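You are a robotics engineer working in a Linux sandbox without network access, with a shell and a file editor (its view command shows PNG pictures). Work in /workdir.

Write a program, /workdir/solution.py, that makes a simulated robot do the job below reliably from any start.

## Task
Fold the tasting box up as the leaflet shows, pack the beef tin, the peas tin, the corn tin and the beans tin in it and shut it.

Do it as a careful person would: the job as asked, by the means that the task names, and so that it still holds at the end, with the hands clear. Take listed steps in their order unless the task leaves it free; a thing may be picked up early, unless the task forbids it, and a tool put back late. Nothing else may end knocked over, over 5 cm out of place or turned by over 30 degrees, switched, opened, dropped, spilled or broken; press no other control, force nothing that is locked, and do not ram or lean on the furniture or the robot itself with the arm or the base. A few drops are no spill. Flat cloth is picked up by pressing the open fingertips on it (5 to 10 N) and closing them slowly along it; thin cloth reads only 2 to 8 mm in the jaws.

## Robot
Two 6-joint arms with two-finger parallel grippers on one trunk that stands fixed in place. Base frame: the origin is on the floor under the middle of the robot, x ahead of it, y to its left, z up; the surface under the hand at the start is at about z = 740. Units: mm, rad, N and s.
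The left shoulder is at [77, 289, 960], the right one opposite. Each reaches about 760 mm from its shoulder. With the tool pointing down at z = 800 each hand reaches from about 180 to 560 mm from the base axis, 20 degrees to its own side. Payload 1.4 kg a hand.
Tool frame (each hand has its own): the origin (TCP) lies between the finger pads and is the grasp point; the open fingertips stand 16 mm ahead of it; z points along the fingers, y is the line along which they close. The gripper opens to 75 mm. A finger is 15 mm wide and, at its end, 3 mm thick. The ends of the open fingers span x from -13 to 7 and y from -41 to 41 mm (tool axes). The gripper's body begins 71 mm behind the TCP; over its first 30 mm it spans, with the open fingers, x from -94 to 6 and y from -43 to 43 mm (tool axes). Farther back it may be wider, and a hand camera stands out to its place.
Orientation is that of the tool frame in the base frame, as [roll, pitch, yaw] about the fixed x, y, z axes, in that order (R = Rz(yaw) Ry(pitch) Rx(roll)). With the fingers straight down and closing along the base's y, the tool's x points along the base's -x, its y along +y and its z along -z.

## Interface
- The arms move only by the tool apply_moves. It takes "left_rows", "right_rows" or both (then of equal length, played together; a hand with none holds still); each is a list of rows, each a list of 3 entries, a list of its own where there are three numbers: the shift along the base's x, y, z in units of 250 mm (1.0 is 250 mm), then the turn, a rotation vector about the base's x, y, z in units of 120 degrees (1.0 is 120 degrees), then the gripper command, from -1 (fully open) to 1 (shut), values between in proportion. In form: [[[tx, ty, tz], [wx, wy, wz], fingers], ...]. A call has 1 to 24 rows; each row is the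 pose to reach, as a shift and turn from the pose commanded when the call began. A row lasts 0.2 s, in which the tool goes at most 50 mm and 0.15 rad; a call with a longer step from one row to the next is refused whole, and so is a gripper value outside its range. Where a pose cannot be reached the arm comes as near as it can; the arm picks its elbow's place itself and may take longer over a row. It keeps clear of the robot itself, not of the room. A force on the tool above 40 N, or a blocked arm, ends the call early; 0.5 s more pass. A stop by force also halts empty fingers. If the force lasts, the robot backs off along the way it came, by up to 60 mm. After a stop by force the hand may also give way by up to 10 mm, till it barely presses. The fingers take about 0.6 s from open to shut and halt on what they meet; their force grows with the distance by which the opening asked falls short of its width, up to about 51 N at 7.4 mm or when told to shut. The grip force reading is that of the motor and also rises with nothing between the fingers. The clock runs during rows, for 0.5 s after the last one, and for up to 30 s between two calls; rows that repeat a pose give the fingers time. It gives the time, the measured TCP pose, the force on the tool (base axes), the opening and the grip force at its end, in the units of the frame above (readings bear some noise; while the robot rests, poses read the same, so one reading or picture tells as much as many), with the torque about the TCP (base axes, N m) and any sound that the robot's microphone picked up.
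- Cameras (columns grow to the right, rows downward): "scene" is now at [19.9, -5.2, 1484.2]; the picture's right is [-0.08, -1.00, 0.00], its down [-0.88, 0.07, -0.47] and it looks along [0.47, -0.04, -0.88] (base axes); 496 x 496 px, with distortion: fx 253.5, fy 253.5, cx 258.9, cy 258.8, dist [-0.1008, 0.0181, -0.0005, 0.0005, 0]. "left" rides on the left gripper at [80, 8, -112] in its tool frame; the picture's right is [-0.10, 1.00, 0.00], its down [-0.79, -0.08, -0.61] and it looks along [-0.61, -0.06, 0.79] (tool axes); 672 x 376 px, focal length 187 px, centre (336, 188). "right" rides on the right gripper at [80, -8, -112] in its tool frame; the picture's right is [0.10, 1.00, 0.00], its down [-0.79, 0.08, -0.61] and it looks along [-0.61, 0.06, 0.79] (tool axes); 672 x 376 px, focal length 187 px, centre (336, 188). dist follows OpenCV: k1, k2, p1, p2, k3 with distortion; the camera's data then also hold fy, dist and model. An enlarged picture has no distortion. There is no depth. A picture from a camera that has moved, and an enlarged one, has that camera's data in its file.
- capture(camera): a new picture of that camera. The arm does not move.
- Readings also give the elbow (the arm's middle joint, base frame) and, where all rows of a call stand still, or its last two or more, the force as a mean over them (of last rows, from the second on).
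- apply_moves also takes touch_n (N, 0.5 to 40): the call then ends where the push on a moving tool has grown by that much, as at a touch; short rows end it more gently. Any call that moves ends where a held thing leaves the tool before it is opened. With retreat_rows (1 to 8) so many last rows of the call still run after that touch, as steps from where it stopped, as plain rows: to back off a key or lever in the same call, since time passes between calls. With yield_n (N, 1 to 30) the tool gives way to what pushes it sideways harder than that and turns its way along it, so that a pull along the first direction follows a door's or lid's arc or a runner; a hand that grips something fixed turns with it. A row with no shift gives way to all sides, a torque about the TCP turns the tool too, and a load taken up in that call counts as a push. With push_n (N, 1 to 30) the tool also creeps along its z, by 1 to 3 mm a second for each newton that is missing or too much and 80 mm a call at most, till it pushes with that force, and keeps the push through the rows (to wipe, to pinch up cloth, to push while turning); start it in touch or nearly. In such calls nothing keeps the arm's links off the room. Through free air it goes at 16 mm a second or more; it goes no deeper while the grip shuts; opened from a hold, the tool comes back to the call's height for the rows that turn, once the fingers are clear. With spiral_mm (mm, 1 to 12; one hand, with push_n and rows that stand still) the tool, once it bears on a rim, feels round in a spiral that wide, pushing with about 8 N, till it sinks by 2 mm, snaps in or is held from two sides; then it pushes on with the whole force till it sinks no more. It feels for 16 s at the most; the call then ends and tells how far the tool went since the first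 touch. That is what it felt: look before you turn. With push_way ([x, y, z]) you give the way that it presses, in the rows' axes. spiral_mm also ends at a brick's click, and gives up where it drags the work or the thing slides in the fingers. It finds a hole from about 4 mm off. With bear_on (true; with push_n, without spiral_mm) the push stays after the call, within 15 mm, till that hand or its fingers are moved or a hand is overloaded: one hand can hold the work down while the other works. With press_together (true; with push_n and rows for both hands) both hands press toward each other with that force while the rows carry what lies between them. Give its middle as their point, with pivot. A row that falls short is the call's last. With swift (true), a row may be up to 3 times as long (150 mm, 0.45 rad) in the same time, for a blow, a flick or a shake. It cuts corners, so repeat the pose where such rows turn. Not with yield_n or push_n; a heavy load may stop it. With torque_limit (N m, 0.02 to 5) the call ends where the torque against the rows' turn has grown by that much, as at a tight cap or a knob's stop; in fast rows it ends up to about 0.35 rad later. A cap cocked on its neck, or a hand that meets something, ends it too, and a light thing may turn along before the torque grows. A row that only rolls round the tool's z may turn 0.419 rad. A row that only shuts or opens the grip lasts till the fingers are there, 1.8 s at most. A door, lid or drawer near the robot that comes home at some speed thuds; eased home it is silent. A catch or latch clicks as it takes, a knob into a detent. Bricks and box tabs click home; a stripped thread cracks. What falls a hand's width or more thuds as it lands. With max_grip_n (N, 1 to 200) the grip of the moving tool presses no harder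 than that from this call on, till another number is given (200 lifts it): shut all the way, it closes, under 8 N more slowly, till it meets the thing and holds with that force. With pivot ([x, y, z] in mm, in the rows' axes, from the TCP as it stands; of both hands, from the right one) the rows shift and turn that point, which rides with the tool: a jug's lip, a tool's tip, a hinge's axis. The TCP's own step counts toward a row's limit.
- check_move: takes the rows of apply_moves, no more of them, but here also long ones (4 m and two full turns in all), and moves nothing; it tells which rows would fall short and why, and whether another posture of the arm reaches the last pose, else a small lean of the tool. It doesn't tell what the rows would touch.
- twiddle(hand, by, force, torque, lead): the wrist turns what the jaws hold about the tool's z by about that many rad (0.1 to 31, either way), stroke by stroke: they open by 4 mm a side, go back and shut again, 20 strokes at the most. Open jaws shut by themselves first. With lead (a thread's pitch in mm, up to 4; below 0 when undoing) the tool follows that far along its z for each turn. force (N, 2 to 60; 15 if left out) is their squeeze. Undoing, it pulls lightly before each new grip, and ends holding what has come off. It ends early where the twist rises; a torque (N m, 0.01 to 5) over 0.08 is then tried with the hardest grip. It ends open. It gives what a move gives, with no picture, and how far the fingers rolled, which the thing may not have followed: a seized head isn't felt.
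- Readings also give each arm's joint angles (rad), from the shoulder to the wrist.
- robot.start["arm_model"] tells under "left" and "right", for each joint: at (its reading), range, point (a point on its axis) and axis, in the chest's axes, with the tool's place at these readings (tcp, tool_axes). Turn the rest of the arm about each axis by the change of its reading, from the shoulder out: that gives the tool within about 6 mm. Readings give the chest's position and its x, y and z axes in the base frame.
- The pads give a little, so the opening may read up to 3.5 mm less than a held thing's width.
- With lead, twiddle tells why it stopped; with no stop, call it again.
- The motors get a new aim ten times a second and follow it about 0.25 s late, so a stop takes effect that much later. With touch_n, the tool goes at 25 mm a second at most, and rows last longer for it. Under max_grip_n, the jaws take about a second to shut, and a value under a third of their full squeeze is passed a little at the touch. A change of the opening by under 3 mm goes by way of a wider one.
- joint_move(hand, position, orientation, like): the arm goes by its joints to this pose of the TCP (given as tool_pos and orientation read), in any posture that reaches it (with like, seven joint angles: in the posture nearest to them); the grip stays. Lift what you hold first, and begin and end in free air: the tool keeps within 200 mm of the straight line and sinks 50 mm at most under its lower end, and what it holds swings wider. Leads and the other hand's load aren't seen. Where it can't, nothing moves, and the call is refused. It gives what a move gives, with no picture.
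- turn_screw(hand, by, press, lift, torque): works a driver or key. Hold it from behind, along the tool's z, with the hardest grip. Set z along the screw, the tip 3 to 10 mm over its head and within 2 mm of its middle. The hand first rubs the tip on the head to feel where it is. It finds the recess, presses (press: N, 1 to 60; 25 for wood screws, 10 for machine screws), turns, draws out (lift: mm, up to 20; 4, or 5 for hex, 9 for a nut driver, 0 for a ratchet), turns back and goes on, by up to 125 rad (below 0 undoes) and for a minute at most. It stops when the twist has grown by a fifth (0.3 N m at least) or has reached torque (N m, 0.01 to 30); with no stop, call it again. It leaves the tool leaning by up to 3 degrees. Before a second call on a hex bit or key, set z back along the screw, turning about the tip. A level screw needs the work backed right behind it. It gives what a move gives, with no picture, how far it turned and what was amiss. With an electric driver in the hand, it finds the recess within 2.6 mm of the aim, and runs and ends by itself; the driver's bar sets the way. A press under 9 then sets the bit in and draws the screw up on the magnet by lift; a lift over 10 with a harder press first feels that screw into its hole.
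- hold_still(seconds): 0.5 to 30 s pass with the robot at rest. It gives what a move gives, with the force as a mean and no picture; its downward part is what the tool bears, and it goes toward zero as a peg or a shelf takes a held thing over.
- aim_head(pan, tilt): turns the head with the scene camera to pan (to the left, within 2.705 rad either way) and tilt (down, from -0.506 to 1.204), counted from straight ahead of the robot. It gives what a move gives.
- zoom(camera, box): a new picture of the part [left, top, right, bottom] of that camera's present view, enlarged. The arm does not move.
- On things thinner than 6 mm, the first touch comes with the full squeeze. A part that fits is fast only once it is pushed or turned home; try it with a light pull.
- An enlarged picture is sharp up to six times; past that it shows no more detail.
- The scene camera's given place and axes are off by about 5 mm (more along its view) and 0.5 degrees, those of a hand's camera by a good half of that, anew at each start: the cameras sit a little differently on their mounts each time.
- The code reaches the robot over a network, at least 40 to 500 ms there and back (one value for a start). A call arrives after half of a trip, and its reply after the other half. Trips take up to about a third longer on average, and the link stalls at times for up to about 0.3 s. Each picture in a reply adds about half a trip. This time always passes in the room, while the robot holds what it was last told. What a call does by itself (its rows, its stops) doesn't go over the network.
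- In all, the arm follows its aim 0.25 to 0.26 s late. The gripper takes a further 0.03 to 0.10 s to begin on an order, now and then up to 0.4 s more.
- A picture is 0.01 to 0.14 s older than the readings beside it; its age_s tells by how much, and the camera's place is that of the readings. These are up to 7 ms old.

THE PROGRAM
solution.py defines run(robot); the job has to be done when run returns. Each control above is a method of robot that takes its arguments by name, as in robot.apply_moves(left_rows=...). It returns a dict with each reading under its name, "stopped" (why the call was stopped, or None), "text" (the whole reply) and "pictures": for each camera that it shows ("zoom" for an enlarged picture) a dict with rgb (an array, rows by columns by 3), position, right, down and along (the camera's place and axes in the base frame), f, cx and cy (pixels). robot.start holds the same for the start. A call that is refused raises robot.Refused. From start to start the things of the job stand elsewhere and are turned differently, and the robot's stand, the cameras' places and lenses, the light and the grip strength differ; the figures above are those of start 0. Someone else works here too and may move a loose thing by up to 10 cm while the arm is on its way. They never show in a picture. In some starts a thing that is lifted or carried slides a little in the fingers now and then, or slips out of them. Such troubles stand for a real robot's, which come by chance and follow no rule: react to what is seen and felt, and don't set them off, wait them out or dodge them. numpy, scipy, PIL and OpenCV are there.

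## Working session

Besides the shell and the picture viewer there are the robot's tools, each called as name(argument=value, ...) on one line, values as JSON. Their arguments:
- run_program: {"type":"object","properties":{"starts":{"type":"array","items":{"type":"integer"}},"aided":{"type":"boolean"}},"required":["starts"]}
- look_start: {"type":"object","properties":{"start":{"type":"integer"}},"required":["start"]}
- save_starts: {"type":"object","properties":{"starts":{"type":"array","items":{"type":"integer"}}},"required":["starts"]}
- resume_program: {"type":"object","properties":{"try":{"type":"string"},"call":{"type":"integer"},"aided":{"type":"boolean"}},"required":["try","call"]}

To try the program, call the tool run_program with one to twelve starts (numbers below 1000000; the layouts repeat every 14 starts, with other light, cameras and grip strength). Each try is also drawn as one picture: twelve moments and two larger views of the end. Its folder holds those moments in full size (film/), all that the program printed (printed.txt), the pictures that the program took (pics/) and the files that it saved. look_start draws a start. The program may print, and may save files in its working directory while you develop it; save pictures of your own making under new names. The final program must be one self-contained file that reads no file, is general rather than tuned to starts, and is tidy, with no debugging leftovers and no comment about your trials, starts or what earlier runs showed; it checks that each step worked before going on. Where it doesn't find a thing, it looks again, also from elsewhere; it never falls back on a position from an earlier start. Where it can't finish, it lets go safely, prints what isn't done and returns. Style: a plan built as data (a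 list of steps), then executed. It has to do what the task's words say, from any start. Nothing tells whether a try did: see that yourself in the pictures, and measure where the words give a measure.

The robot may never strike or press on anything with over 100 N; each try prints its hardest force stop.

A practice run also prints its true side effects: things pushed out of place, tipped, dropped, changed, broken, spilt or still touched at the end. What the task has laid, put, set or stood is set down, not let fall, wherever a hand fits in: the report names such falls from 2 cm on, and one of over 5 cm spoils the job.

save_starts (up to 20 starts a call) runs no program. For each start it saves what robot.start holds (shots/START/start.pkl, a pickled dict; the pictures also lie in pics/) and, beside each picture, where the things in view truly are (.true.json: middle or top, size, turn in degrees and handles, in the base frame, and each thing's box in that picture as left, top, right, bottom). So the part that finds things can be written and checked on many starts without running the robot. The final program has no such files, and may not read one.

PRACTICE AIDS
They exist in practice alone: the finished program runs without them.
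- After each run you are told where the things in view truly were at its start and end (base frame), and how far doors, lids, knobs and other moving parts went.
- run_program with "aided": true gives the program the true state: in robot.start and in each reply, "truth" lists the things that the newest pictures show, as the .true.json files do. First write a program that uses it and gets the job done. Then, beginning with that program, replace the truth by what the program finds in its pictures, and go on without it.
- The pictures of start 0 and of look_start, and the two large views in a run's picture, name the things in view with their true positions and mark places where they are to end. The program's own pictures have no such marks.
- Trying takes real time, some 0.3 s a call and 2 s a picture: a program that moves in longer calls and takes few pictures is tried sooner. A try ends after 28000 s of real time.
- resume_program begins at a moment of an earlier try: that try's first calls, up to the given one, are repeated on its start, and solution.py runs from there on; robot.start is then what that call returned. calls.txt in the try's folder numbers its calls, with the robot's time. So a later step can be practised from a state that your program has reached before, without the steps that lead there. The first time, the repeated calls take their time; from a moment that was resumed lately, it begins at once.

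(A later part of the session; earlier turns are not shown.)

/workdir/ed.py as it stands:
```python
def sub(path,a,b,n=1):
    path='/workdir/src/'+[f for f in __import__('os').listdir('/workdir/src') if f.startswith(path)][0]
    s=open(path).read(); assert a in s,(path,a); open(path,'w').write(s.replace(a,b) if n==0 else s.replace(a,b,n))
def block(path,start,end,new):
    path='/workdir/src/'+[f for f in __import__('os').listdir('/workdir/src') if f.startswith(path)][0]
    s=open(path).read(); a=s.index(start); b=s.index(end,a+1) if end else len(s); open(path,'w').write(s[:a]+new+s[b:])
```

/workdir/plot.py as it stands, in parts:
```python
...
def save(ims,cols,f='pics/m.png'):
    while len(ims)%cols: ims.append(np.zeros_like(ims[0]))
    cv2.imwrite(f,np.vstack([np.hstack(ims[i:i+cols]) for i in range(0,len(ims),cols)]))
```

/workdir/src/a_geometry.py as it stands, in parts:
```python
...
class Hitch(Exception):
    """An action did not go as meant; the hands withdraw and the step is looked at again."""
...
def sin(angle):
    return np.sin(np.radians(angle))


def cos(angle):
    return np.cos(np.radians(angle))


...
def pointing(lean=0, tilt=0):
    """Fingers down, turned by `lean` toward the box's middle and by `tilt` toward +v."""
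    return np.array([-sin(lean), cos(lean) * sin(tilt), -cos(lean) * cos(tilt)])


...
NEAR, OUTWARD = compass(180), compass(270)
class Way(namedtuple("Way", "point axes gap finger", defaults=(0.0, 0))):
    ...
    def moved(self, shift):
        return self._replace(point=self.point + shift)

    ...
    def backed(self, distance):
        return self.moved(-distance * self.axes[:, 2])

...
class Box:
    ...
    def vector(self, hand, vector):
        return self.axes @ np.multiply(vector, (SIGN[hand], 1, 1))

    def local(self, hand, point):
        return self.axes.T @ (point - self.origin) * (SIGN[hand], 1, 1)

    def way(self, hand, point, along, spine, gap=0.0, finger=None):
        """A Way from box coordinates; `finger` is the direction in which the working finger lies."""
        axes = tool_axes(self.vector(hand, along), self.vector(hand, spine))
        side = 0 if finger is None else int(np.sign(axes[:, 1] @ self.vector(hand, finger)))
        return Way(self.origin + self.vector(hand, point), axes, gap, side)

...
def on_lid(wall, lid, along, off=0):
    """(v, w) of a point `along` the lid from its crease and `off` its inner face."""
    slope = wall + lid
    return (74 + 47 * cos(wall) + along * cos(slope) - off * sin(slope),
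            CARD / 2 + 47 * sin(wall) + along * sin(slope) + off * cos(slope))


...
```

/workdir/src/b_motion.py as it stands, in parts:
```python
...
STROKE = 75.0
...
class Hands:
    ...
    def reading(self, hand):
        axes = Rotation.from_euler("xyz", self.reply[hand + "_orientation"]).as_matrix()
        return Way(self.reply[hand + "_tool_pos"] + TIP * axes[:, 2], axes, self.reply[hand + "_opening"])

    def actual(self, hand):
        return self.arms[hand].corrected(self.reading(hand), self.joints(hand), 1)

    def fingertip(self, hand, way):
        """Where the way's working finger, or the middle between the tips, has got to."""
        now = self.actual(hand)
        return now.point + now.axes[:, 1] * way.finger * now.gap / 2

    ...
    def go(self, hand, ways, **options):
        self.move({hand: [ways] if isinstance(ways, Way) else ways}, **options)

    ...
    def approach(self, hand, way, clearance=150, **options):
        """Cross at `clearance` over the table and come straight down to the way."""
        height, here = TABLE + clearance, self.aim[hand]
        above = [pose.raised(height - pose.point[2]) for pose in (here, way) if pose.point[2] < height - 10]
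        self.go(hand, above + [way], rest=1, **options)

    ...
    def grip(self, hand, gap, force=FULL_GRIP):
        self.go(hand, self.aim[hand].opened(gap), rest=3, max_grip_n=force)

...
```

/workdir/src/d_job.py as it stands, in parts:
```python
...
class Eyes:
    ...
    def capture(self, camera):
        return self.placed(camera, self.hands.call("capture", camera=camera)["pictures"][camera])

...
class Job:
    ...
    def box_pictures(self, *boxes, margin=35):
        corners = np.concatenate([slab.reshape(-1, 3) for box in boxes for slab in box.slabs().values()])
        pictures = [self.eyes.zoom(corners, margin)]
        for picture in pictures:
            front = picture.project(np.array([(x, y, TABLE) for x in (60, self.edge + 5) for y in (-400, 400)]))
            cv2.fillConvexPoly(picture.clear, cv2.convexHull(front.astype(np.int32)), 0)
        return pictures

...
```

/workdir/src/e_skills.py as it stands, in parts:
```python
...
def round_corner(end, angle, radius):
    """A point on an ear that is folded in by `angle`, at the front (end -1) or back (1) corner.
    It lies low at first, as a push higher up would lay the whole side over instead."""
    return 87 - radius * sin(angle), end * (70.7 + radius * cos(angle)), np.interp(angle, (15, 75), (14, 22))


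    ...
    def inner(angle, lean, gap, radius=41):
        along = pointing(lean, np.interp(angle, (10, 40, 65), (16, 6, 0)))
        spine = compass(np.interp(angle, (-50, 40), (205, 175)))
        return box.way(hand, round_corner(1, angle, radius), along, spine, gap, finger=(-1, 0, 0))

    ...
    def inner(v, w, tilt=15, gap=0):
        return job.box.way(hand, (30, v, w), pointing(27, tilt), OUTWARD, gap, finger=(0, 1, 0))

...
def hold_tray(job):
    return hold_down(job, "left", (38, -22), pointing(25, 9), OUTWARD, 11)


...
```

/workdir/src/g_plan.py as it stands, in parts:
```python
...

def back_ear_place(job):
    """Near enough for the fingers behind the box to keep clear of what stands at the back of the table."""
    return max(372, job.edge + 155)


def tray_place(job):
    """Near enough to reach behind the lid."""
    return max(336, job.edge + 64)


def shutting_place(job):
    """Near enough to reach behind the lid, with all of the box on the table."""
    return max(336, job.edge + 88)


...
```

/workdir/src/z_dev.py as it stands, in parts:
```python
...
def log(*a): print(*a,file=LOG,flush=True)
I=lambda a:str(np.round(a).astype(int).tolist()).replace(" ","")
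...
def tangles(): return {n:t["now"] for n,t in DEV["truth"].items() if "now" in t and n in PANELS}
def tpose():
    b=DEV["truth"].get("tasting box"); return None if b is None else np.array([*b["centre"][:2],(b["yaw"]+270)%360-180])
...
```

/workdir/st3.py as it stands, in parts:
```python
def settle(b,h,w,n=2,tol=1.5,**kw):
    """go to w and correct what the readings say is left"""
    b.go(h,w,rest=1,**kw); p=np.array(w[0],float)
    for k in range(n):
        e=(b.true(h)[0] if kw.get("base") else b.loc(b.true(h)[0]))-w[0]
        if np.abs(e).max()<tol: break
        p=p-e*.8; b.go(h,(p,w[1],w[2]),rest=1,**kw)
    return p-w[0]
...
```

```bash
cd /workdir; cat ed.py; cat src/z_dev.py; cat x10.py; diff keep081/e_skills.py src/e_skills.py | head -80; ls keep081 keep086
```

```text
def sub(path,a,b,n=1):
    path='/workdir/src/'+[f for f in __import__('os').listdir('/workdir/src') if f.startswith(path)][0]
    s=open(path).read(); assert a in s,(path,a); open(path,'w').write(s.replace(a,b) if n==0 else s.replace(a,b,n))
def block(path,start,end,new):
    path='/workdir/src/'+[f for f in __import__('os').listdir('/workdir/src') if f.startswith(path)][0]
    s=open(path).read(); a=s.index(start); b=s.index(end,a+1) if end else len(s); open(path,'w').write(s[:a]+new+s[b:])

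# ================================================================ DEV ONLY
import pickle, sys, time, traceback
from PIL import Image
LOG=open("log.txt","w"); T0=time.time(); DEV=dict(n=0,truth={},shots=[],last={},rec=[],job=None)
def log(*a): print(*a,file=LOG,flush=True)
I=lambda a:str(np.round(a).astype(int).tolist()).replace(" ","")
F1=lambda a:"["+",".join("%.1f"%x for x in a)+"]"
AB=lambda n:"LID" if n=="lid" else "TK" if n=="tuck" else "".join(w[0] for w in n.split()).upper()
def tname(n): return n.replace("tasting box ","").replace("lid wing","wing").replace("lid flap","tuck")
def tangles(): return {n:t["now"] for n,t in DEV["truth"].items() if "now" in t and n in PANELS}
def tpose():
    b=DEV["truth"].get("tasting box"); return None if b is None else np.array([*b["centre"][:2],(b["yaw"]+270)%360-180])
def caller():
    f=sys._getframe(2)
    while f.f_code.co_name in("call","_call","move","go","settle","approach","press","grip","lift","anchor","capture","zoom","<lambda>","in_reach","placed","<listcomp>","<genexpr>"): f=f.f_back
    return "%s:%d"%(f.f_code.co_name[:10],f.f_lineno)
_call=Hands.call
def call(s,control,**kw):
    short=""
    if control=="apply_moves" and CHECK:
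        DEV["n"]+=1; c=s.robot.check_move(**{k:v for k,v in kw.items() if k.endswith("_rows")})
        if "every row is in reach" not in c["text"]: short=" SHORT "+c["text"][:170].replace("\n"," ")
    DEV["n"]+=1
    t0=time.time()
    try: r=_call(s,control,**kw); DEV.setdefault("spent",{}); DEV["spent"][control]=DEV["spent"].get(control,0)+time.time()-t0
    except Hitch as e: log("[%d] %s REFUSED %s"%(DEV["n"],caller(),str(e)[:150])); raise
    for t in r.get("truth") or []: DEV["truth"][tname(t["name"])]=t
    if control=="apply_moves": DEV["pending"]=("[%d] %s"%(DEV["n"],caller()),[k[:-5] for k in kw if k.endswith("_rows")],short,r)
    return r
Hands.call=call
_lag=Hands.lag; _rebase=Hands.rebase
def flush(s):
    if not DEV.get("pending"): return
    o,hs,short,r=DEV.pop("pending"); job=DEV["job"]; box=getattr(job,"box",None) or Box(400,0,0)
    for h in hs: o+=" %s p%s e%s F%s o%.0f"%(h[0],I(box.local("right",s.actual(h).point)),I(box.axes.T@_lag(s,h)),I(box.axes.T@np.array(r[h+"_force"])),r[h+"_opening"])
    a=tangles(); o+=" |"+"".join(" %s=%.0f"%(AB(n),v) for n,v in a.items() if abs(v-DEV["last"].get(n,0))>1.5)
    DEV["last"].update({n:v for n,v in a.items() if abs(v-DEV["last"].get(n,0))>1.5})
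    p=tpose()
    if p is not None and np.abs(p-DEV["last"].get("pose",0)).max()>1.5: DEV["last"]["pose"]=p; o+=" box%s"%I(p)
    for n in TIN_COLOURS:
        if n in DEV["truth"]:
            c=np.array(DEV["truth"][n]["centre"])
            if np.abs(c-DEV["last"].setdefault(n,c)).max()>3: DEV["last"][n]=c; o+=" %s%s"%(n[:-4],I(c-(0,0,750)))
    log(o+(" STOP "+r["stopped"][:110] if r["stopped"] else "")+(" HEARD "+r["heard"] if r.get("heard") else "")+short)
def lag(s,h): flush(s); return _lag(s,h)
def rebase(s,h,gap=None): flush(s); return _rebase(s,h,gap)
Hands.lag=lag; Hands.rebase=rebase
def pack_picture(p,shot):
    return dict(jpg=cv2.imencode(".png",shot["rgb"])[1],shot={k:v for k,v in shot.items() if k!="rgb"},position=p.position,axes=p.axes,clear=np.packbits(p.clear>0),white=p.white_used,camera=p.camera)
_placed=Eyes.placed
def placed(s,camera,shot):
    p=_placed(s,camera,shot); p.shot=shot; p.white_used=s.whites[camera]; p.camera=camera; DEV["pic"]=p; return p
Eyes.placed=placed
def record(kind,pics,**kw):
    with open("rec.pkl","ab") as f: pickle.dump(dict(kind=kind,n=DEV["n"],pics=[pack_picture(p,p.shot) for p in pics],truth=dict(DEV["truth"]),**kw),f)
_bp=Job.box_pictures
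def box_pictures(s,*b,**k): DEV["bp"]=_bp(s,*b,**k); return DEV["bp"]
Job.box_pictures=box_pictures
_see=Job.see_box
def see_box(s,shape=None,views=()):
    DEV["job"]=s; before=s.box; t0=time.time(); fail=None
    try: _see(s,shape,views)
    except Hitch as e: fail=e
    b=s.box; a=tangles(); p=tpose(); record("box",DEV["bp"]+list(views),before=(before.pose,before.angles),shape=shape,after=(b.pose,b.angles),fail=bool(fail))
    log("[%d] SEE%s %s%s mis%.1f"%(DEV["n"]," FAILED" if fail else "",F1(b.pose),"" if p is None else " d"+F1(b.pose-p),misfit(DEV["bp"][0],b)),
        " ".join("%s=%.0f"%(AB(n),v)+("/%.0f"%a[n] if n in a else "") for n,v in b.angles.items() if n in (shape or {}) or abs(v-a.get(n,v))>4),"%.0fs"%(time.time()-t0))
    if TRUE_ANGLES and a:
        s.box=fit_box(DEV["bp"],Box(*(p+DEV.get("gauge",0) if fail else b.pose),{**b.angles,**a}),{})[0]; DEV["gauge"]=s.box.pose-p; return s.box
    if fail: raise fail
    return b
Job.see_box=see_box
_gl=Job.glance
def glance(s,shape):
    b=_gl(s,shape); a=tangles(); p=tpose(); record("glance",DEV["bp"],before=(s.box.pose,s.box.angles),shape=shape,after=(b.pose,b.angles),fail=False)
    log("[%d] GLANCE %s%s mis%.1f"%(DEV["n"],F1(b.pose),"" if p is None else " d"+F1(b.pose-p),misfit(DEV["bp"][0],b))," ".join("%s=%.0f/%.0f"%(AB(n),b[n],a.get(n,-99)) for n in shape)); return b
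Job.glance=glance
_tin_in=Job.tin_in
def tin_in(s,picture,name):
    t=_tin_in(s,picture,name); record("tin",[picture],name=name,found=None if t is None else tuple(t)); g=DEV["truth"].get(name)
    yaw=lambda t:np.degrees(np.arctan2(t.axes[1,0],t.axes[0,0]))
    if t is not None or picture.camera!="scene": log("[%d] TIN %s %s"%(DEV["n"],name[:-4],picture.camera),"none" if t is None else I([*t.centre[:2],yaw(t)])+(" d"+F1([*(t.centre-g["centre"]),(yaw(t)-g["yaw"]+90)%180-90]) if g else ""))
    if t is None and TRUE_TINS and g and picture.camera!="scene": t=Tin(np.array(g["centre"])+np.r_[DEV.get("gauge",np.zeros(3))[:2],0],yawed(g["yaw"]))
    return t
Job.tin_in=tin_in
_tih=tin_in_hand
def tin_in_hand(job,hand,name):
    try: t=_tih(job,hand,name); log("   seat",F1(t.centre),"pitch %.1f"%np.degrees(np.arcsin(t.axes[2,0]))); return t
    finally: record("held",[DEV["pic"]],name=name,tool=tuple(job.hands.actual(hand)))
_cal=Eyes.calibrate
def calibrate(s,box,head_view,views):
    t0=time.time(); record("cal",[head_view]+[p for _,p in views],views=[(h,p.fixing,p.joints,tuple(p.read)) for h,p in views],box=box.pose,model=s.hands.robot.start["arm_model"],chest=s.hands.robot.start["chest position"])
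    b,used=_cal(s,box,head_view,views); p=tpose()
    log("CAL used",used,"blank d",None if p is None else F1(b.pose-p),*["%s off%s t%s s%.1f"%(h[0],F1(np.degrees(a.offsets)),I(a.shift),100*a.stretch[0]) for h,a in s.hands.arms.items()],"%.0fs"%(time.time()-t0))
    if TIPS:
        for h in HANDS:
            s.hands.approach(h,Box(330,0,0).way(h,(150,0,150),pointing(),OUTWARD,75)); q=s.placed(h,s.hands.call("zoom",camera=h,box=[260,130,412,215])["pictures"]["zoom"]); record("tips",[q],hand=h,tool=tuple(s.hands.actual(h))); s.hands.park()
    return b,used
Eyes.calibrate=calibrate
def stored_bearings(job):
    m=DEV["model"]; c=(CALS or {}).get(str([round(x,2) for x in m["left"]["at"]+m["right"]["at"]]))
    if c is None: return take_bearings(job)
    for k,a in job.hands.arms.items(): a.adopt(np.concatenate(c["arms"][k])); job.hands.rebase(k); job.hands.anchor(k)
    job.eyes.head_turn,job.eyes.head_shift=map(np.array,c["head"]); job.eyes.overview=job.eyes.capture("scene"); job.notes["views used"]=15; job.tolerance=2; job.see_box()
PLAN[0]=PLAN[0]._replace(act=stored_bearings)
_perform=perform
def perform(job,step):
    DEV["job"]=job; log("=== %s (call %d, %.0f s real, %.0f s robot)"%(step.name,DEV["n"],time.time()-T0,job.hands.reply["time"]))
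    with open("state.pkl","ab") as f: pickle.dump(dict(step=step.name,n=DEV["n"],arms={h:(a.offsets,a.shift,a.stretch,a.mount) for h,a in job.hands.arms.items()},model=DEV["model"],whites=job.eyes.whites,head=(job.eyes.head_turn,job.eyes.head_shift),edge=job.edge,box=(job.box.pose,job.box.angles),tins={n:tuple(t) for n,t in job.tins.items()},notes=job.notes,locked=job.locked),f)
    ok=_perform(job,step._replace(tries=min(step.tries,TRIES)))
    if STOP_AFTER and STOP_AFTER in step.name: log("stopped for practice"); return False
    return ok
_print=print
def print(*a,**k):
    if "file" not in k: log("!!",*a)
    _print(*a,**k)
_run=run
def run(robot):
    global PLAN
    try:
        if RESUME:
            st=RESUME; A=np.array; robot.start["arm_model"]=DEV["model"]=st["model"]; DEV["n"]=st["n"]; job=Job.__new__(Job); job.hands=h=Hands(robot); job.eyes=e=Eyes.__new__(Eyes)
            for k,a in h.arms.items(): a.adopt(np.concatenate(st["arms"][k])); h.rebase(k,min(75,h.reply[k+"_opening"])); h.anchor(k)
            e.hands=h; e.whites={k:np.float32(v) for k,v in st["whites"].items()}; e.head_turn,e.head_shift=map(A,st["head"]); e.overview=e.capture("scene")
            job.edge=st["edge"]; job.tolerance=2; job.box=Box(*st["box"][0],st["box"][1]); job.tins={n:Tin(*map(A,t)) for n,t in st["tins"].items()}; job.notes=st["notes"]; job.locked=st.get("locked",{})
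            for step in PLAN[[s.name for s in PLAN].index(st["step"]):]:
                if not perform(job,step): break
        else: DEV["model"]=robot.start["arm_model"]; _run(robot)
    except Exception: log(traceback.format_exc()); raise
    log("spent",{k:round(v) for k,v in DEV["spent"].items()},"cpu %.0f"%time.process_time())
    log("END call %d, %.0f s real"%(DEV["n"],time.time()-T0),{AB(n):round(v) for n,v in tangles().items()})

def probe(job, hand):
    hands, box = job.hands, hold_down(job, OTHER[hand], (25, -15))
    def inner(angle, lean, gap, radius=42):
        spine = compass(np.interp(angle, (-50, 40), (205, 175)))
        tilt = np.interp(angle,(10,40,65),(16,6,0)) if hand=="left" else 0
        return box.way(hand, round_corner(1, angle, radius), pointing(lean,tilt), spine, gap, finger=(-1, 0, 0))
    hands.approach(hand, inner(-50, 21, 20, 44).backed(80))
    hands.go(hand, inner(-50, 21, 20, 44), step=25)
    A=(-20,10,40,65,90,115)
    for a in (-20,0,10,20,30,40,52,65,78,90,115):
        w=inner(a,np.interp(a,A,(23,24,18,8,0,0)),np.interp(a,A,(20,30,50,65,60,50)))
        hands.go(hand,w,step=15)
        q=job.eyes.capture(hand); t=tangles()
        ax=box.axes.T@hands.actual(hand).axes[:,2]
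        log("   a",a,"tip",I(box.local(hand,hands.fingertip(hand,w))),"lean %.0f"%np.degrees(np.arcsin(ax[0])),"S %.1f BE %.1f BW %.1f"%(t[hand+" side"],t[hand+" back ear"],t["back wall"]))
        if a in (0,65) and hand=="left": record("view",[q,job.eyes.overview])
def both(job,hand):
    probe(job,"left"); withdraw(job.hands); job.see_box({"left back ear":70,"left side":80}); probe(job,"right")
PLAN=[s._replace(act=both) if "left back ear" in s.name else s for s in PLAN]
270c270,271
<     """Sweep the ear in with the inner finger, then squeeze it against the side between the jaws."""
---
>     """Sweep the ear in with the inner finger, then squeeze it against the side between the jaws.
>     The hand begins tilted back, so that it takes up little room behind the box."""
273c274,275
<     def inner(angle, lean, gap, radius=42):
---
>     def inner(angle, lean, gap, radius=41):
>         along = pointing(lean, np.interp(angle, (10, 40, 65), (16, 6, 0)))
275c277
<         return box.way(hand, round_corner(1, angle, radius), pointing(lean), spine, gap, finger=(-1, 0, 0))
---
>         return box.way(hand, round_corner(1, angle, radius), along, spine, gap, finger=(-1, 0, 0))
325,326c327,328
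<     for stage in ((9, 85, 18, 8, 75), (18, 77, 18, 14, 75), (28, 77, 18, 17, 75), (40, 77, 18, 17, 65), (55, 77, 18, 17, 55),
<                   (70, 77, 18, 17, 45), (85, 76, 20, 17, 35), (98, 74, 25, 17, 30)):
---
>     for stage in ((9, 85, 18, 8, 75), (18, 77, 18, 14, 75), (28, 77, 18, 17, 75), (40, 77, 18, 17, 65),
>                   (55, 77, 18, 17, 55), (70, 77, 18, 17, 45), (85, 76, 20, 17, 35), (98, 74, 25, 17, 30)):
480c482,483
<     hands.go(hand, [hands.aim[hand].moved(box.vector(hand, step)) for step in ((15, -12, 8), (25, -15, 45), (70, -5, 100))])
---
>     hands.go(hand, [hands.aim[hand].moved(box.vector(hand, step))
>                     for step in ((15, -12, 8), (25, -15, 45), (70, -5, 100))])
keep081:
a_geometry.py
b_motion.py
c_vision.py
d_job.py
e_skills.py
f_pack.py
g_plan.py
z_dev.py

keep086:
a_geometry.py
b_motion.py
c_vision.py
d_job.py
e_skills.py
f_pack.py
g_plan.py
solution.py
z_dev.py
```

```bash
cd /workdir; cat src/a_geometry.py; cat s3.py; cat lg.sh
```

```text
"""Fold the tasting box, pack the four tins in it and shut it.

Lengths are in mm and angles in degrees unless a name or comment says otherwise.
Box frame: u to the right, v from the front wall to the lid, w up from the table,
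with the origin under the middle of the box's floor. Moves are written for the
right hand and mirrored in u for the left.
"""
from collections import namedtuple

import cv2
import numpy as np
from scipy.optimize import least_squares
from scipy.spatial.transform import Rotation, Slerp

HANDS = ("left", "right")
SIGN = {"left": -1, "right": 1}
OTHER = {"left": "right", "right": "left"}
TABLE = 740.0
UP = np.array([0.0, 0.0, 1.0])


class Hitch(Exception):
    """An action did not go as meant; the hands withdraw and the step is looked at again."""


# ---------------------------------------------------------------- geometry

def sin(angle):
    return np.sin(np.radians(angle))


def cos(angle):
    return np.cos(np.radians(angle))


def norm(vector):
    return float(np.linalg.norm(vector))


def unit(vector):
    return np.asarray(vector, float) / norm(vector)


def spin(axis, radians):
    """Rotation matrix about a unit axis."""
    x, y, z = axis
    k = np.array([[0, -z, y], [z, 0, -x], [-y, x, 0]])
    return np.eye(3) + np.sin(radians) * k + (1 - np.cos(radians)) * k @ k


def yawed(angle):
    return spin(UP, np.radians(angle))


def rotvec(matrix):
    return Rotation.from_matrix(matrix).as_rotvec()


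def matrix_of(vector):
    return Rotation.from_rotvec(vector).as_matrix()


def tool_axes(along, spine):
    """Tool axes with z along the fingers and x, the camera's side, as near `spine` as can be."""
    z = unit(along)
    x = unit(spine - z * np.dot(spine, z))
    return np.column_stack([x, np.cross(z, x), z])


def pointing(lean=0, tilt=0):
    """Fingers down, turned by `lean` toward the box's middle and by `tilt` toward +v."""
    return np.array([-sin(lean), cos(lean) * sin(tilt), -cos(lean) * cos(tilt)])


def compass(angle):
    """A level direction in the box frame: 0 is +v, 180 is -v and 270 is +u."""
    return np.array([-sin(angle), cos(angle), 0.0])


NEAR, OUTWARD = compass(180), compass(270)


class Way(namedtuple("Way", "point axes gap finger", defaults=(0.0, 0))):
    """A pose of a hand in the base frame, with the jaws `gap` apart. `point` is the tip of
    the finger on the tool's +y or -y side (finger 1 or -1), or the middle between the tips."""

    @property
    def tip(self):
        return self.point - self.axes[:, 1] * self.finger * self.gap / 2

    def moved(self, shift):
        return self._replace(point=self.point + shift)

    def raised(self, height):
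        return self.moved(UP * height)

    def backed(self, distance):
        return self.moved(-distance * self.axes[:, 2])

    def opened(self, gap):
        return Way(self.tip, self.axes, gap)


# ---------------------------------------------------------------- the box and the tins

CARD = 3.0
Panel = namedtuple("Panel", "parent crease outward outline")


def mirrored(half):
    return half + [(-u, v) for u, v in half[::-1]]


def blank_panels():
    """Each panel of the flat blank: its parent, a point on its crease, the way it
    lies from there and its outline, anticlockwise."""
    panels = {
        "floor": Panel(None, (0, 0), (0, 1), mirrored([(86.5, -74), (86.5, 74)])),
        "front wall": Panel("floor", (0, -74), (0, -1), mirrored([(87, -121), (87, -74)])),
        "wall top": Panel("front wall", (0, -121), (0, -1), mirrored([(83, -127.6), (83, -121)])),
        "inner wall": Panel("wall top", (0, -127.6), (0, -1),
                            mirrored([(62, -173.5), (80, -171.5), (83, -127.6)])),
        "back wall": Panel("floor", (0, 74), (0, 1), mirrored([(86, 74), (86, 121)])),
        "lid": Panel("back wall", (0, 121), (0, 1), mirrored([(82, 121), (82, 257)])),
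        "tuck": Panel("lid", (0, 257), (0, 1), mirrored([(76, 257), (65, 296)])),
    }
    for hand, s in SIGN.items():
        side = hand + " side"
        for name, parent, (u, v), (du, dv), outline in (
            ("side", "floor", (86.5, 0), (1, 0), [(86.5, -71), (133.5, -71), (133.5, 71), (86.5, 71)]),
            ("front ear", side, (110, -70.7), (0, -1),
             [(89, -129.5), (121, -129.5), (131.5, -110), (131.5, -70.7), (89, -70.7)]),
            ("back ear", side, (110, 70.7), (0, 1),
             [(89, 70.7), (131.5, 70.7), (131.5, 104.5), (121, 124), (89, 124)]),
            ("wing", "lid", (82, 190), (1, 0),
             [(82, 126), (89, 126), (97, 130), (105, 139), (113, 152), (120, 167), (120, 236), (82, 250)]),
        ):
            panels[f"{hand} {name}"] = Panel(parent, (s * u, v), (s * du, dv),
                                             [(s * a, b) for a, b in outline][::s])
    return panels


PANELS = blank_panels()
TRAY = {"front wall": 90, "wall top": 90, "inner wall": 90,
        **{f"{hand} {part}": 90 for hand in HANDS for part in ("side", "front ear")}}
SPRUNG_BACK = {"front wall": 55, "wall top": 45, "inner wall": 32}
SHUT = {"back wall": 89, "lid": 91, "tuck": 88}
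BLANK_OUTLINE = np.array(mirrored([
    (30, -171.5), (32, -174.5), (62, -174.5), (64, -171.5), (80, -171.5), (83, -122), (87, -122),
    (89, -129.5), (121, -129.5), (131.5, -110), (131.5, -71), (133.5, -71), (133.5, 71), (131.5, 71),
    (131.5, 104.5), (121, 124), (89, 124), (89, 126), (97, 130), (105, 139), (113, 152), (120, 167),
    (120, 236), (82, 250), (82, 257), (76, 257), (65, 296)]))


class Box:
    """Where the box lies (yaw 0: its lid away from the robot) and how far each crease is folded."""

    def __init__(self, x, y, yaw, angles=None):
        self.pose = np.array([x, y, yaw], float)
        self.angles = dict(angles or dict.fromkeys(list(PANELS)[1:], 0.0))
        self.origin = np.array([x, y, TABLE])
        self.axes = yawed(yaw - 90)

    def __getitem__(self, crease):
        return self.angles[crease]

    def vector(self, hand, vector):
        return self.axes @ np.multiply(vector, (SIGN[hand], 1, 1))

    def local(self, hand, point):
        return self.axes.T @ (point - self.origin) * (SIGN[hand], 1, 1)

    def way(self, hand, point, along, spine, gap=0.0, finger=None):
        """A Way from box coordinates; `finger` is the direction in which the working finger lies."""
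        axes = tool_axes(self.vector(hand, along), self.vector(hand, spine))
        side = 0 if finger is None else int(np.sign(axes[:, 1] @ self.vector(hand, finger)))
        return Way(self.origin + self.vector(hand, point), axes, gap, side)

    def slabs(self):
        """Each panel's outline in the base frame, on its lower and on its upper face."""
        frames, slabs = {None: (self.axes, self.origin)}, {}
        for name, (parent, crease, (du, dv), outline) in PANELS.items():
            fold = spin((dv, -du, 0), np.radians(self.angles.get(name, 0)))
            hinge = np.array([*crease, CARD / 2])
            axes, origin = frames[parent]
            axes, origin = frames[name] = axes @ fold, origin + axes @ (hinge - fold @ hinge)
            lower = origin + np.array(outline) @ axes[:, :2].T
            slabs[name] = np.array([lower, lower + CARD * axes[:, 2]])
        return slabs


def on_lid(wall, lid, along, off=0):
    """(v, w) of a point `along` the lid from its crease and `off` its inner face."""
    slope = wall + lid
    return (74 + 47 * cos(wall) + along * cos(slope) - off * sin(slope),
            CARD / 2 + 47 * sin(wall) + along * sin(slope) + off * cos(slope))


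TIN = np.array([66.0, 52.0, 20.0])
TIN_TOP, TIN_LABEL = np.array([64.0, 50.0, 20.0]), np.array([54.0, 32.0, 20.0])
TIN_CORNERS = np.array([(a, b, c) for c in (-1, 1) for a, b in ((-1, -1), (1, -1), (1, 1), (-1, 1))]) / 2
# Colours as (log red/green, log blue/green), counted from the white table top.
TIN_COLOURS = {"beef tin": (0.75, -0.05), "peas tin": (-0.42, -0.33),
               "corn tin": (0.19, -0.95), "beans tin": (-0.35, 0.38)}
CARD_COLOUR = np.array([0.16, -0.26])
Tin = namedtuple("Tin", "centre axes")


import re,glob,sys
for pat in sys.argv[1:]:
  for f in sorted(glob.glob('runs/%s_start*/log.txt'%pat)):
    ang={}; step=''; k=0; out=''
    for l in open(f):
        if l.startswith('==='): step=l[4:].split(' (')[0]; k=0
        if 'SEE' in l: new={a:int(t) for a,s,t in re.findall(r' ([A-Z]+)=(-?\d+)/(-?\d+)',l)}
        else: new={a:int(v) for a,v in re.findall(r' ([A-Z]+)=(-?\d+)',l)}
        h='L' if 'left' in step else 'R'
        if 'back ear' in step and 'fold_back_' in l:
            k+=1
            if k==1: pre=(ang.get(h+'S'),ang.get(h+'BE',0))
            if k==2: ent=re.search(r'e\[.*?\] F\[.*?\]',l).group(0); after=(new.get(h+'S'),new.get(h+'BE'))
        ang.update(new)
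        if 'back ear' in step and 'SEE' in l and k>2:
            ez=int(re.search(r'e\[-?\d+,-?\d+,(-?\d+)',ent).group(1))
            out+=' | %s s%d e%d ez%d%s'%(h,*pre,ez,'' if ang[h+'BE']>55 else ' MISS'); k=0
    print(f[5:16],out)
#!/bin/bash
# lg.sh run_start from-pattern [lines]  : compact log view
grep -v "take_beari\|park:\|withdraw" /workdir/runs/$1/log.txt | grep -A${3:-40} -m1 -- "$2" | sed 's/ |$//' | cut -c1-${4:-150}
```

```bash
cd /workdir; ls runs/086_start101; wc -l runs/086_start101/calls.txt; tail -75 runs/086_start101/calls.txt | cut -c1-170; ls runs/086_start101/pics | tail -20
```

```text
calls.txt
film
film.png
pics
printed.txt
solution.py
624 runs/086_start101/calls.txt
550 968.2 s apply_moves
551 969.4 s apply_moves
552 970.7 s apply_moves
553 974.7 s apply_moves
554 975.6 s joint_move
555 976.6 s joint_move
556 976.8 s zoom
557 981.9 s apply_moves
558 983.4 s apply_moves
559 985.0 s apply_moves
560 985.2 s zoom
561 990.2 s apply_moves
562 991.9 s apply_moves
563 996.3 s apply_moves
564 997.7 s apply_moves
565 998.9 s apply_moves
566 1000.0 s apply_moves
567 1001.9 s apply_moves
568 1002.9 s apply_moves
569 1004.2 s apply_moves
570 1008.2 s apply_moves
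571 1009.1 s joint_move
572 1010.1 s joint_move
573 1010.3 s zoom
574 1015.7 s apply_moves
575 1017.2 s apply_moves
576 1018.7 s apply_moves
577 1019.0 s zoom
578 1024.1 s apply_moves
579 1025.9 s apply_moves
580 1030.3 s apply_moves
581 1031.4 s apply_moves
582 1032.5 s apply_moves
583 1033.7 s apply_moves
584 1035.6 s apply_moves
585 1036.5 s apply_moves
586 1037.9 s apply_moves
587 1042.0 s apply_moves
588 1042.9 s joint_move
589 1043.8 s joint_move
590 1044.0 s zoom
591 1049.4 s apply_moves
592 1051.0 s apply_moves
593 1052.5 s apply_moves
594 1052.7 s zoom
595 1057.7 s apply_moves
596 1059.4 s apply_moves
597 1063.8 s apply_moves
598 1065.1 s apply_moves
599 1066.3 s apply_moves
600 1067.4 s apply_moves
601 1069.3 s apply_moves
602 1070.2 s apply_moves
603 1071.6 s apply_moves
604 1075.8 s apply_moves
605 1076.7 s joint_move
606 1077.6 s joint_move
607 1077.8 s zoom
608 1083.0 s apply_moves
609 1084.6 s apply_moves
610 1086.1 s apply_moves
611 1086.3 s zoom
612 1091.3 s apply_moves
613 1093.0 s apply_moves
614 1097.5 s apply_moves
615 1098.7 s apply_moves
616 1099.8 s apply_moves
617 1100.9 s apply_moves
618 1102.8 s apply_moves
619 1103.8 s apply_moves
620 1105.1 s apply_moves
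621 1109.1 s apply_moves
622 1110.0 s joint_move
623 1111.0 s joint_move
624 1111.2 s zoom
592_zoom.json
592_zoom.png
611_zoom.json
611_zoom.png
616_zoom.json
616_zoom.png
629_zoom.json
629_zoom.png
633_zoom.json
633_zoom.png
647_zoom.json
647_zoom.png
651_zoom.json
651_zoom.png
664_zoom.json
664_zoom.png
668_zoom.json
668_zoom.png
682_zoom.json
682_zoom.png
```

```bash
cd /workdir; cat src/b_motion.py
```

```text
# ---------------------------------------------------------------- the arms

JOINTS = [0, 1, 3, 4, 5, 6]
LEAST_ELBOW = 0.6  # rad; a straighter arm swings off its path
TIP = 16.0
STROKE = 75.0
FULL_GRIP = 200
DOWN = [0, 0, -1]
HOME = {hand: Way(np.array([250, -SIGN[hand] * 430, TABLE + 180]), tool_axes(DOWN, (-1, 0, 0))) for hand in HANDS}


class Arm:
    """One arm's kinematics. `offsets` (rad), `shift` and `stretch` turn its joint readings into its
    true pose, and `mount` is how its camera truly sits (shift and rotation vector in the tool frame)."""

    def __init__(self, model, chest):
        self.rest = np.array(model["at"])[JOINTS]
        self.limits = np.array(model["range"])[JOINTS].T + [[0.07], [-0.07]]
        self.limits[0, 2] = LEAST_ELBOW
        self.points = np.array(model["point"])[JOINTS] + chest
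        self.directions = [unit(axis) for axis in np.array(model["axis"])[JOINTS]]
        self.axes = Rotation.from_matrix(np.transpose(model["tool_axes"])).as_matrix()
        self.tip = np.array(model["tcp"]) + chest + TIP * self.axes[:, 2]
        self.adopt(np.zeros(16))

    def adopt(self, errors):
        self.offsets, self.shift, self.stretch, self.mount = np.split(errors, [6, 9, 10])

    def forward(self, joints, aside=0.0):
        """Place, axes and Jacobian of the point `aside` from the tip along the tool's y."""
        turn, shift, points, directions = np.eye(3), np.zeros(3), [], []
        for point, direction, angle in zip(self.points, self.directions, joints - self.rest):
            points.append(turn @ point + shift)
            directions.append(turn @ direction)
            step = spin(directions[-1], angle)
            turn, shift = step @ turn, points[-1] + step @ (shift - points[-1])
        tip = turn @ (self.tip + aside * self.axes[:, 1]) + shift
        jacobian = np.vstack([np.cross(directions, tip - np.array(points)).T, np.transpose(directions)])
        return tip, turn @ self.axes, jacobian

    def truly(self, joints, aside=0.0):
        tip, axes, jacobian = self.forward(joints + self.offsets, aside)
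        return tip + self.shift + self.stretch * (tip - (400, 0, TABLE)), axes, jacobian

    def inverse(self, way, joints):
        """Joint readings that bring the way's point there, with the tool turned off the way's
        axes by no more than the reach demands; also what is left of the distance and turn."""
        weights = np.array([1, 1, 1, 20, 20, 20])
        for _ in range(60):
            point, axes, jacobian = self.truly(joints, way.finger * way.gap / 2)
            error = np.r_[way.point - point, rotvec(way.axes @ axes.T)] * weights
            jacobian = jacobian * weights[:, None]
            for _ in range(2):
                step = np.linalg.solve(jacobian.T @ jacobian + 10 * np.eye(6), jacobian.T @ error)
                jacobian[:, np.where(step < 0, joints <= self.limits[0], joints >= self.limits[1])] = 0
            if norm(step) < 2e-4:
                break
            joints = np.clip(joints + step * min(1, 0.3 / np.abs(step).max()), *self.limits)
        return joints, norm(error)

    def posture(self, way):
        seeds = [np.array([0.6, 0.7, 1.6, 0.6, 1.57, roll]) for roll in (-1.2, 1.2)]
        return min((self.inverse(way, seed) for seed in seeds), key=lambda found: found[1])

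    def reachable(self, way):
        """The way itself, or the same point with the least turned tool that gets there."""
        joints, _ = self.posture(way)
        return Way(*self.truly(joints)[:2], way.gap), joints

    def corrected(self, way, joints, sign):
        """A read pose as it truly is (sign 1), or a true pose as it will read (sign -1)."""
        pair = self.forward(joints), self.truly(joints)
        (tip0, axes0, _), (tip1, axes1, _) = pair[::sign]
        return Way(way.tip + tip1 - tip0, axes1 @ axes0.T @ way.axes, way.gap)


class Hands:
    """Moves the fingertips along Ways and keeps track of what each arm was last told."""

    def __init__(self, robot):
        self.robot, self.reply, self.heard = robot, robot.start, []
        chest = np.array(robot.start["chest position"])
        self.arms = {hand: Arm(robot.start["arm_model"][hand], chest) for hand in HANDS}
        self.told, self.aim = {}, {}
        for hand in HANDS:
            self.rebase(hand, min(STROKE, self.reply[hand + "_opening"]))

    def call(self, control, **arguments):
        try:
            reply = getattr(self.robot, control)(**arguments)
        except self.robot.Refused as refusal:
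            raise Hitch(f"{control} was refused: {refusal}") from refusal
        if "left_tool_pos" in reply:
            self.reply = reply
        if reply.get("heard"):
            self.heard.append(reply["heard"])
        return reply

    def joints(self, hand):
        return np.array(self.reply[hand + "_joint angles"])[JOINTS]

    def reading(self, hand):
        axes = Rotation.from_euler("xyz", self.reply[hand + "_orientation"]).as_matrix()
        return Way(self.reply[hand + "_tool_pos"] + TIP * axes[:, 2], axes, self.reply[hand + "_opening"])

    def actual(self, hand):
        return self.arms[hand].corrected(self.reading(hand), self.joints(hand), 1)

    def fingertip(self, hand, way):
        """Where the way's working finger, or the middle between the tips, has got to."""
        now = self.actual(hand)
        return now.point + now.axes[:, 1] * way.finger * now.gap / 2

    def lag(self, hand):
        return self.actual(hand).point - self.aim[hand].point

    def rebase(self, hand, gap=None):
        """Count further moves from where the hand is, after a call that moved its command."""
        gap = self.aim[hand].gap if gap is None else gap
        self.told[hand] = self.reading(hand).opened(gap)
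        self.aim[hand] = self.actual(hand).opened(gap)

    def anchor(self, hand):
        """In free air: give the arm its aim anew, as an absolute pose."""
        told = self.told[hand]
        try:
            self.call("joint_move", hand=hand, position=told.backed(TIP).point.tolist(),
                      orientation=Rotation.from_matrix(told.axes).as_euler("xyz").tolist())
        except Hitch:
            aim = self.aim[hand]
            self.rebase(hand)
            self.go(hand, aim, rest=1)

    def rows(self, hand, ways, step):
        """The ways cut into rows, each as a pair: the true pose and the pose to tell the arm."""
        arm, rows = self.arms[hand], []
        start, joints = self.aim[hand], arm.posture(self.aim[hand])[0]
        for way in ways:
            end, end_joints = arm.reachable(way)
            turns = [start.axes, end.axes]
            if norm(rotvec(end.axes @ start.axes.T)) > 1:
                turns[1:1] = [arm.truly(q)[1] for q in np.linspace(joints, end_joints, 13)[1:-1]]
            sweep = max(norm(rotvec(b @ a.T)) for a, b in zip(turns, turns[1:])) * (len(turns) - 1)
            count = max(1, int(np.ceil(max(norm(end.point - start.point) / step, sweep / 0.12) - 1e-3)))
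            turning = Slerp(np.linspace(0, 1, len(turns)), Rotation.from_matrix(turns))
            for share in np.linspace(0, 1, count + 1)[1:]:
                row = Way(start.point + share * (end.point - start.point), turning(share).as_matrix(),
                          start.gap + share * (end.gap - start.gap))
                joints, _ = arm.inverse(row, joints)
                row = Way(*arm.truly(joints)[:2], row.gap)
                rows.append((row, arm.corrected(row, joints, -1)))
            start = end
        return rows

    def row_of(self, hand, told):
        start = self.told[hand]
        return [((told.backed(TIP).point - start.backed(TIP).point) / 250).tolist(),
                (rotvec(told.axes @ start.axes.T) / np.radians(120)).tolist(),
                float(np.clip(1 - 2 * told.gap / STROKE, -1, 1))]

    def go(self, hand, ways, **options):
        self.move({hand: [ways] if isinstance(ways, Way) else ways}, **options)

    def move(self, ways, step=36, rest=0, slack=35, carrying=False, **options):
        """Take each hand through its ways, `step` a row, and stand for `rest` rows at the end.
        A hand that ends more than `slack` off its aim has been held up."""
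        rows = {hand: self.rows(hand, path, step) for hand, path in ways.items()}
        count = max(map(len, rows.values())) + rest
        rows = {hand: part + part[-1:] * (count - len(part)) for hand, part in rows.items()}
        for first in range(0, count, 24):
            parts = {hand: part[first:first + 24] for hand, part in rows.items()}
            stop = self.call("apply_moves", **options, **{
                hand + "_rows": [self.row_of(hand, told) for _, told in part] for hand, part in parts.items()
            })["stopped"]
            for hand, part in parts.items():
                self.aim[hand], self.told[hand] = part[-1]
            if not stop and all(norm(self.lag(hand)) < slack for hand in ways):
                continue
            for hand in ways:
                self.rebase(hand)
            if carrying or "held thing left" not in (stop or ""):
                raise Hitch(stop or "a hand did not get where it was sent")
            reached = first + int(stop.split("row ")[1].split()[0]) - 1
            remaining = {hand: [aim for aim, _ in part[reached:]] for hand, part in rows.items()}
            return self.move(remaining, step=min(40, 1.3 * step), slack=slack, **options)

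    def settle(self, hand, way, sag=(0, 0, 0), **options):
        """Go to the way and make up for the sag; gives the shift of the aim that this took."""
        shift = np.array(sag, float)
        for attempt in range(3):
            self.go(hand, way.moved(shift), rest=1, **options)
            miss = way.point - self.fingertip(hand, way)
            if np.abs(miss).max() < 1.5 or attempt == 2:
                return shift
            shift = shift + 0.8 * miss

    def approach(self, hand, way, clearance=150, **options):
        """Cross at `clearance` over the table and come straight down to the way."""
        height, here = TABLE + clearance, self.aim[hand]
        above = [pose.raised(height - pose.point[2]) for pose in (here, way) if pose.point[2] < height - 10]
        self.go(hand, above + [way], rest=1, **options)

    def press(self, hand, force, **options):
        """Creep down from just above something till the fingers push on it and sink no more."""
        for _ in range(4):
            height = self.reading(hand).point[2]
            self.go(hand, self.aim[hand], rest=3 if force > 10 else 8, slack=90, push_n=force, push_way=DOWN, **options)
            self.rebase(hand)
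            if force > 10 or height - self.reading(hand).point[2] < 5:
                return

    def grip(self, hand, gap, force=FULL_GRIP):
        self.go(hand, self.aim[hand].opened(gap), rest=3, max_grip_n=force)

    def lift(self, hand, height):
        self.go(hand, self.aim[hand].raised(height))
        self.anchor(hand)

    def parked(self, hand):
        return norm(self.aim[hand].point - HOME[hand].point) < 5

    def park(self, hands=HANDS):
        """Up and out to the sides, where the arms hide nothing from the head."""
        ways = {hand: [here.raised(max(0, TABLE + 140 - here.point[2])), HOME[hand].opened(here.gap)]
                for hand, here in self.aim.items() if hand in hands and not self.parked(hand)}
        if ways:
            self.move(ways, max_grip_n=FULL_GRIP)
        for hand in ways:
            self.anchor(hand)
```

```bash
cd /workdir; cat > p1.py <<'EOF'
from ed import *
sub('e_','''    """Sweep the ear in with the inner finger, then squeeze it against the side between the jaws.
    The hand begins tilted back, so that it takes up little room behind the box."""''','''    """Sweep the ear in with the inner finger, then squeeze it against the side between the jaws."""''')
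sub('e_','''    def inner(angle, lean, gap, radius=41):
        along = pointing(lean, np.interp(angle, (10, 40, 65), (16, 6, 0)))
''','''    def inner(angle, lean, gap, radius=42):
''')
sub('e_','round_corner(1, angle, radius), along, spine','round_corner(1, angle, radius), pointing(lean), spine')
block('g_','def back_ear_place','def tray_place','')
sub('g_','''def shutting_place(job):
    """Near enough to reach behind the lid, with all of the box on the table."""''','''def near_place(job):
    """Room for the hands behind the box, with all of its floor on the table."""''')
sub('g_','back_ear_place','near_place'); sub('g_','shutting_place','near_place')
EOF
python3 p1.py
cat > x11.py <<'EOF'
def fold_tuck(job):
    hands, hand = job.hands, "right"
    box = hold_tray(job)
    slope = box["back wall"] + 0.75 * box["lid"]
    again=job.notes.get("tt"); job.notes["tt"]=1
    def hook(wall, push, lean, tilt, gap):
        v, w = on_lid(wall, 0, 175)
        point = 28, v + 26 * sin(tilt) - push, w - 26
        return box.way(hand, point, pointing(lean, tilt), OUTWARD, gap, finger=(0, 1, 0))
    def pinch(wall, tilt, gap=0):
        v, w = on_lid(wall, 0, 134)
        return box.way(hand, (30, v - 12 * sin(tilt), w + 12 * cos(tilt)), pointing(20, tilt), OUTWARD, gap)
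    def peek(tag):
        q=job.eyes.capture(hand); job.box_pictures(box); t=tangles(); a,b,c=t["back wall"],t["lid"],t["tuck"]
        v,w=on_lid(a,b,136); v+=39*cos(a+b+c); w+=39*sin(a+b+c)
        ax=box.axes.T@hands.actual(hand).axes[:,2]
        log("   PEEK",tag,"far",I(box.local(hand,hands.fingertip(hand,hook(30,0,20,0,75)))),"end",I([v,w]),"lean %.0f tilt %.0f"%(-np.degrees(np.arcsin(ax[0])),np.degrees(np.arctan2(ax[1],-ax[2]))),"BW %.0f LID %.0f TK %.0f"%(a,b,c),I(tpose()))
        Image.fromarray(q.shot["rgb"]).save("peek_%d_%s.png"%(DEV["n"],tag))
    start = box.way(hand, (25, *on_lid(slope, 0, 175 - 56 / cos(slope))), pointing(40, 7), OUTWARD, STROKE, finger=(0, -1, 0))
    hands.approach(hand, start.backed(70), clearance=190); peek("above")
    hands.go(hand, start, step=20, rest=1); peek("start")
    S=np.array(((slope, 10, 38, 9, STROKE), (max(42, slope), 14, 30, 16, STROKE),(55, 9, 22, 18, 70), (70, 5, 20, 14, 55), (84, 2, 20, 6, 36)),float)
    if again:
        for s in np.arange(0,4.1,0.5):
            hands.go(hand,hook(*[np.interp(s,range(5),S[:,k]) for k in range(5)]),step=15); peek("s%.1f"%s)
    else:
        hands.go(hand, [hook(*stage) for stage in S],step=15, rest=1); peek("hooked")
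    sag = hands.settle(hand, pinch(84, 2, 24)); peek("settled")
    hands.go(hand, pinch(84, 2).moved(sag), rest=4)
    if hands.reading(hand).gap < 1:
        raise Hitch("the finger has missed the lid's end")
    for wall, tilt in ((75, 20), (62, 38), (50, 50), (42, 57), (38, 66), (34, 73)):
        hands.go(hand, pinch(wall, tilt).moved(sag), step=12, rest=1)
    hands.grip(hand, 70)
    hands.go(hand, [hands.aim[hand].moved(box.vector(hand, step)) for step in ((15, -12, 8), (25, -15, 45), (70, -5, 100))])
PLAN=[s._replace(act=fold_tuck) if "tuck flap" in s.name else s for s in PLAN]
EOF
./mk.py TRIES=2 STOP_AFTER="'tuck'" exp=x11.py
```

```text
(no output)
```

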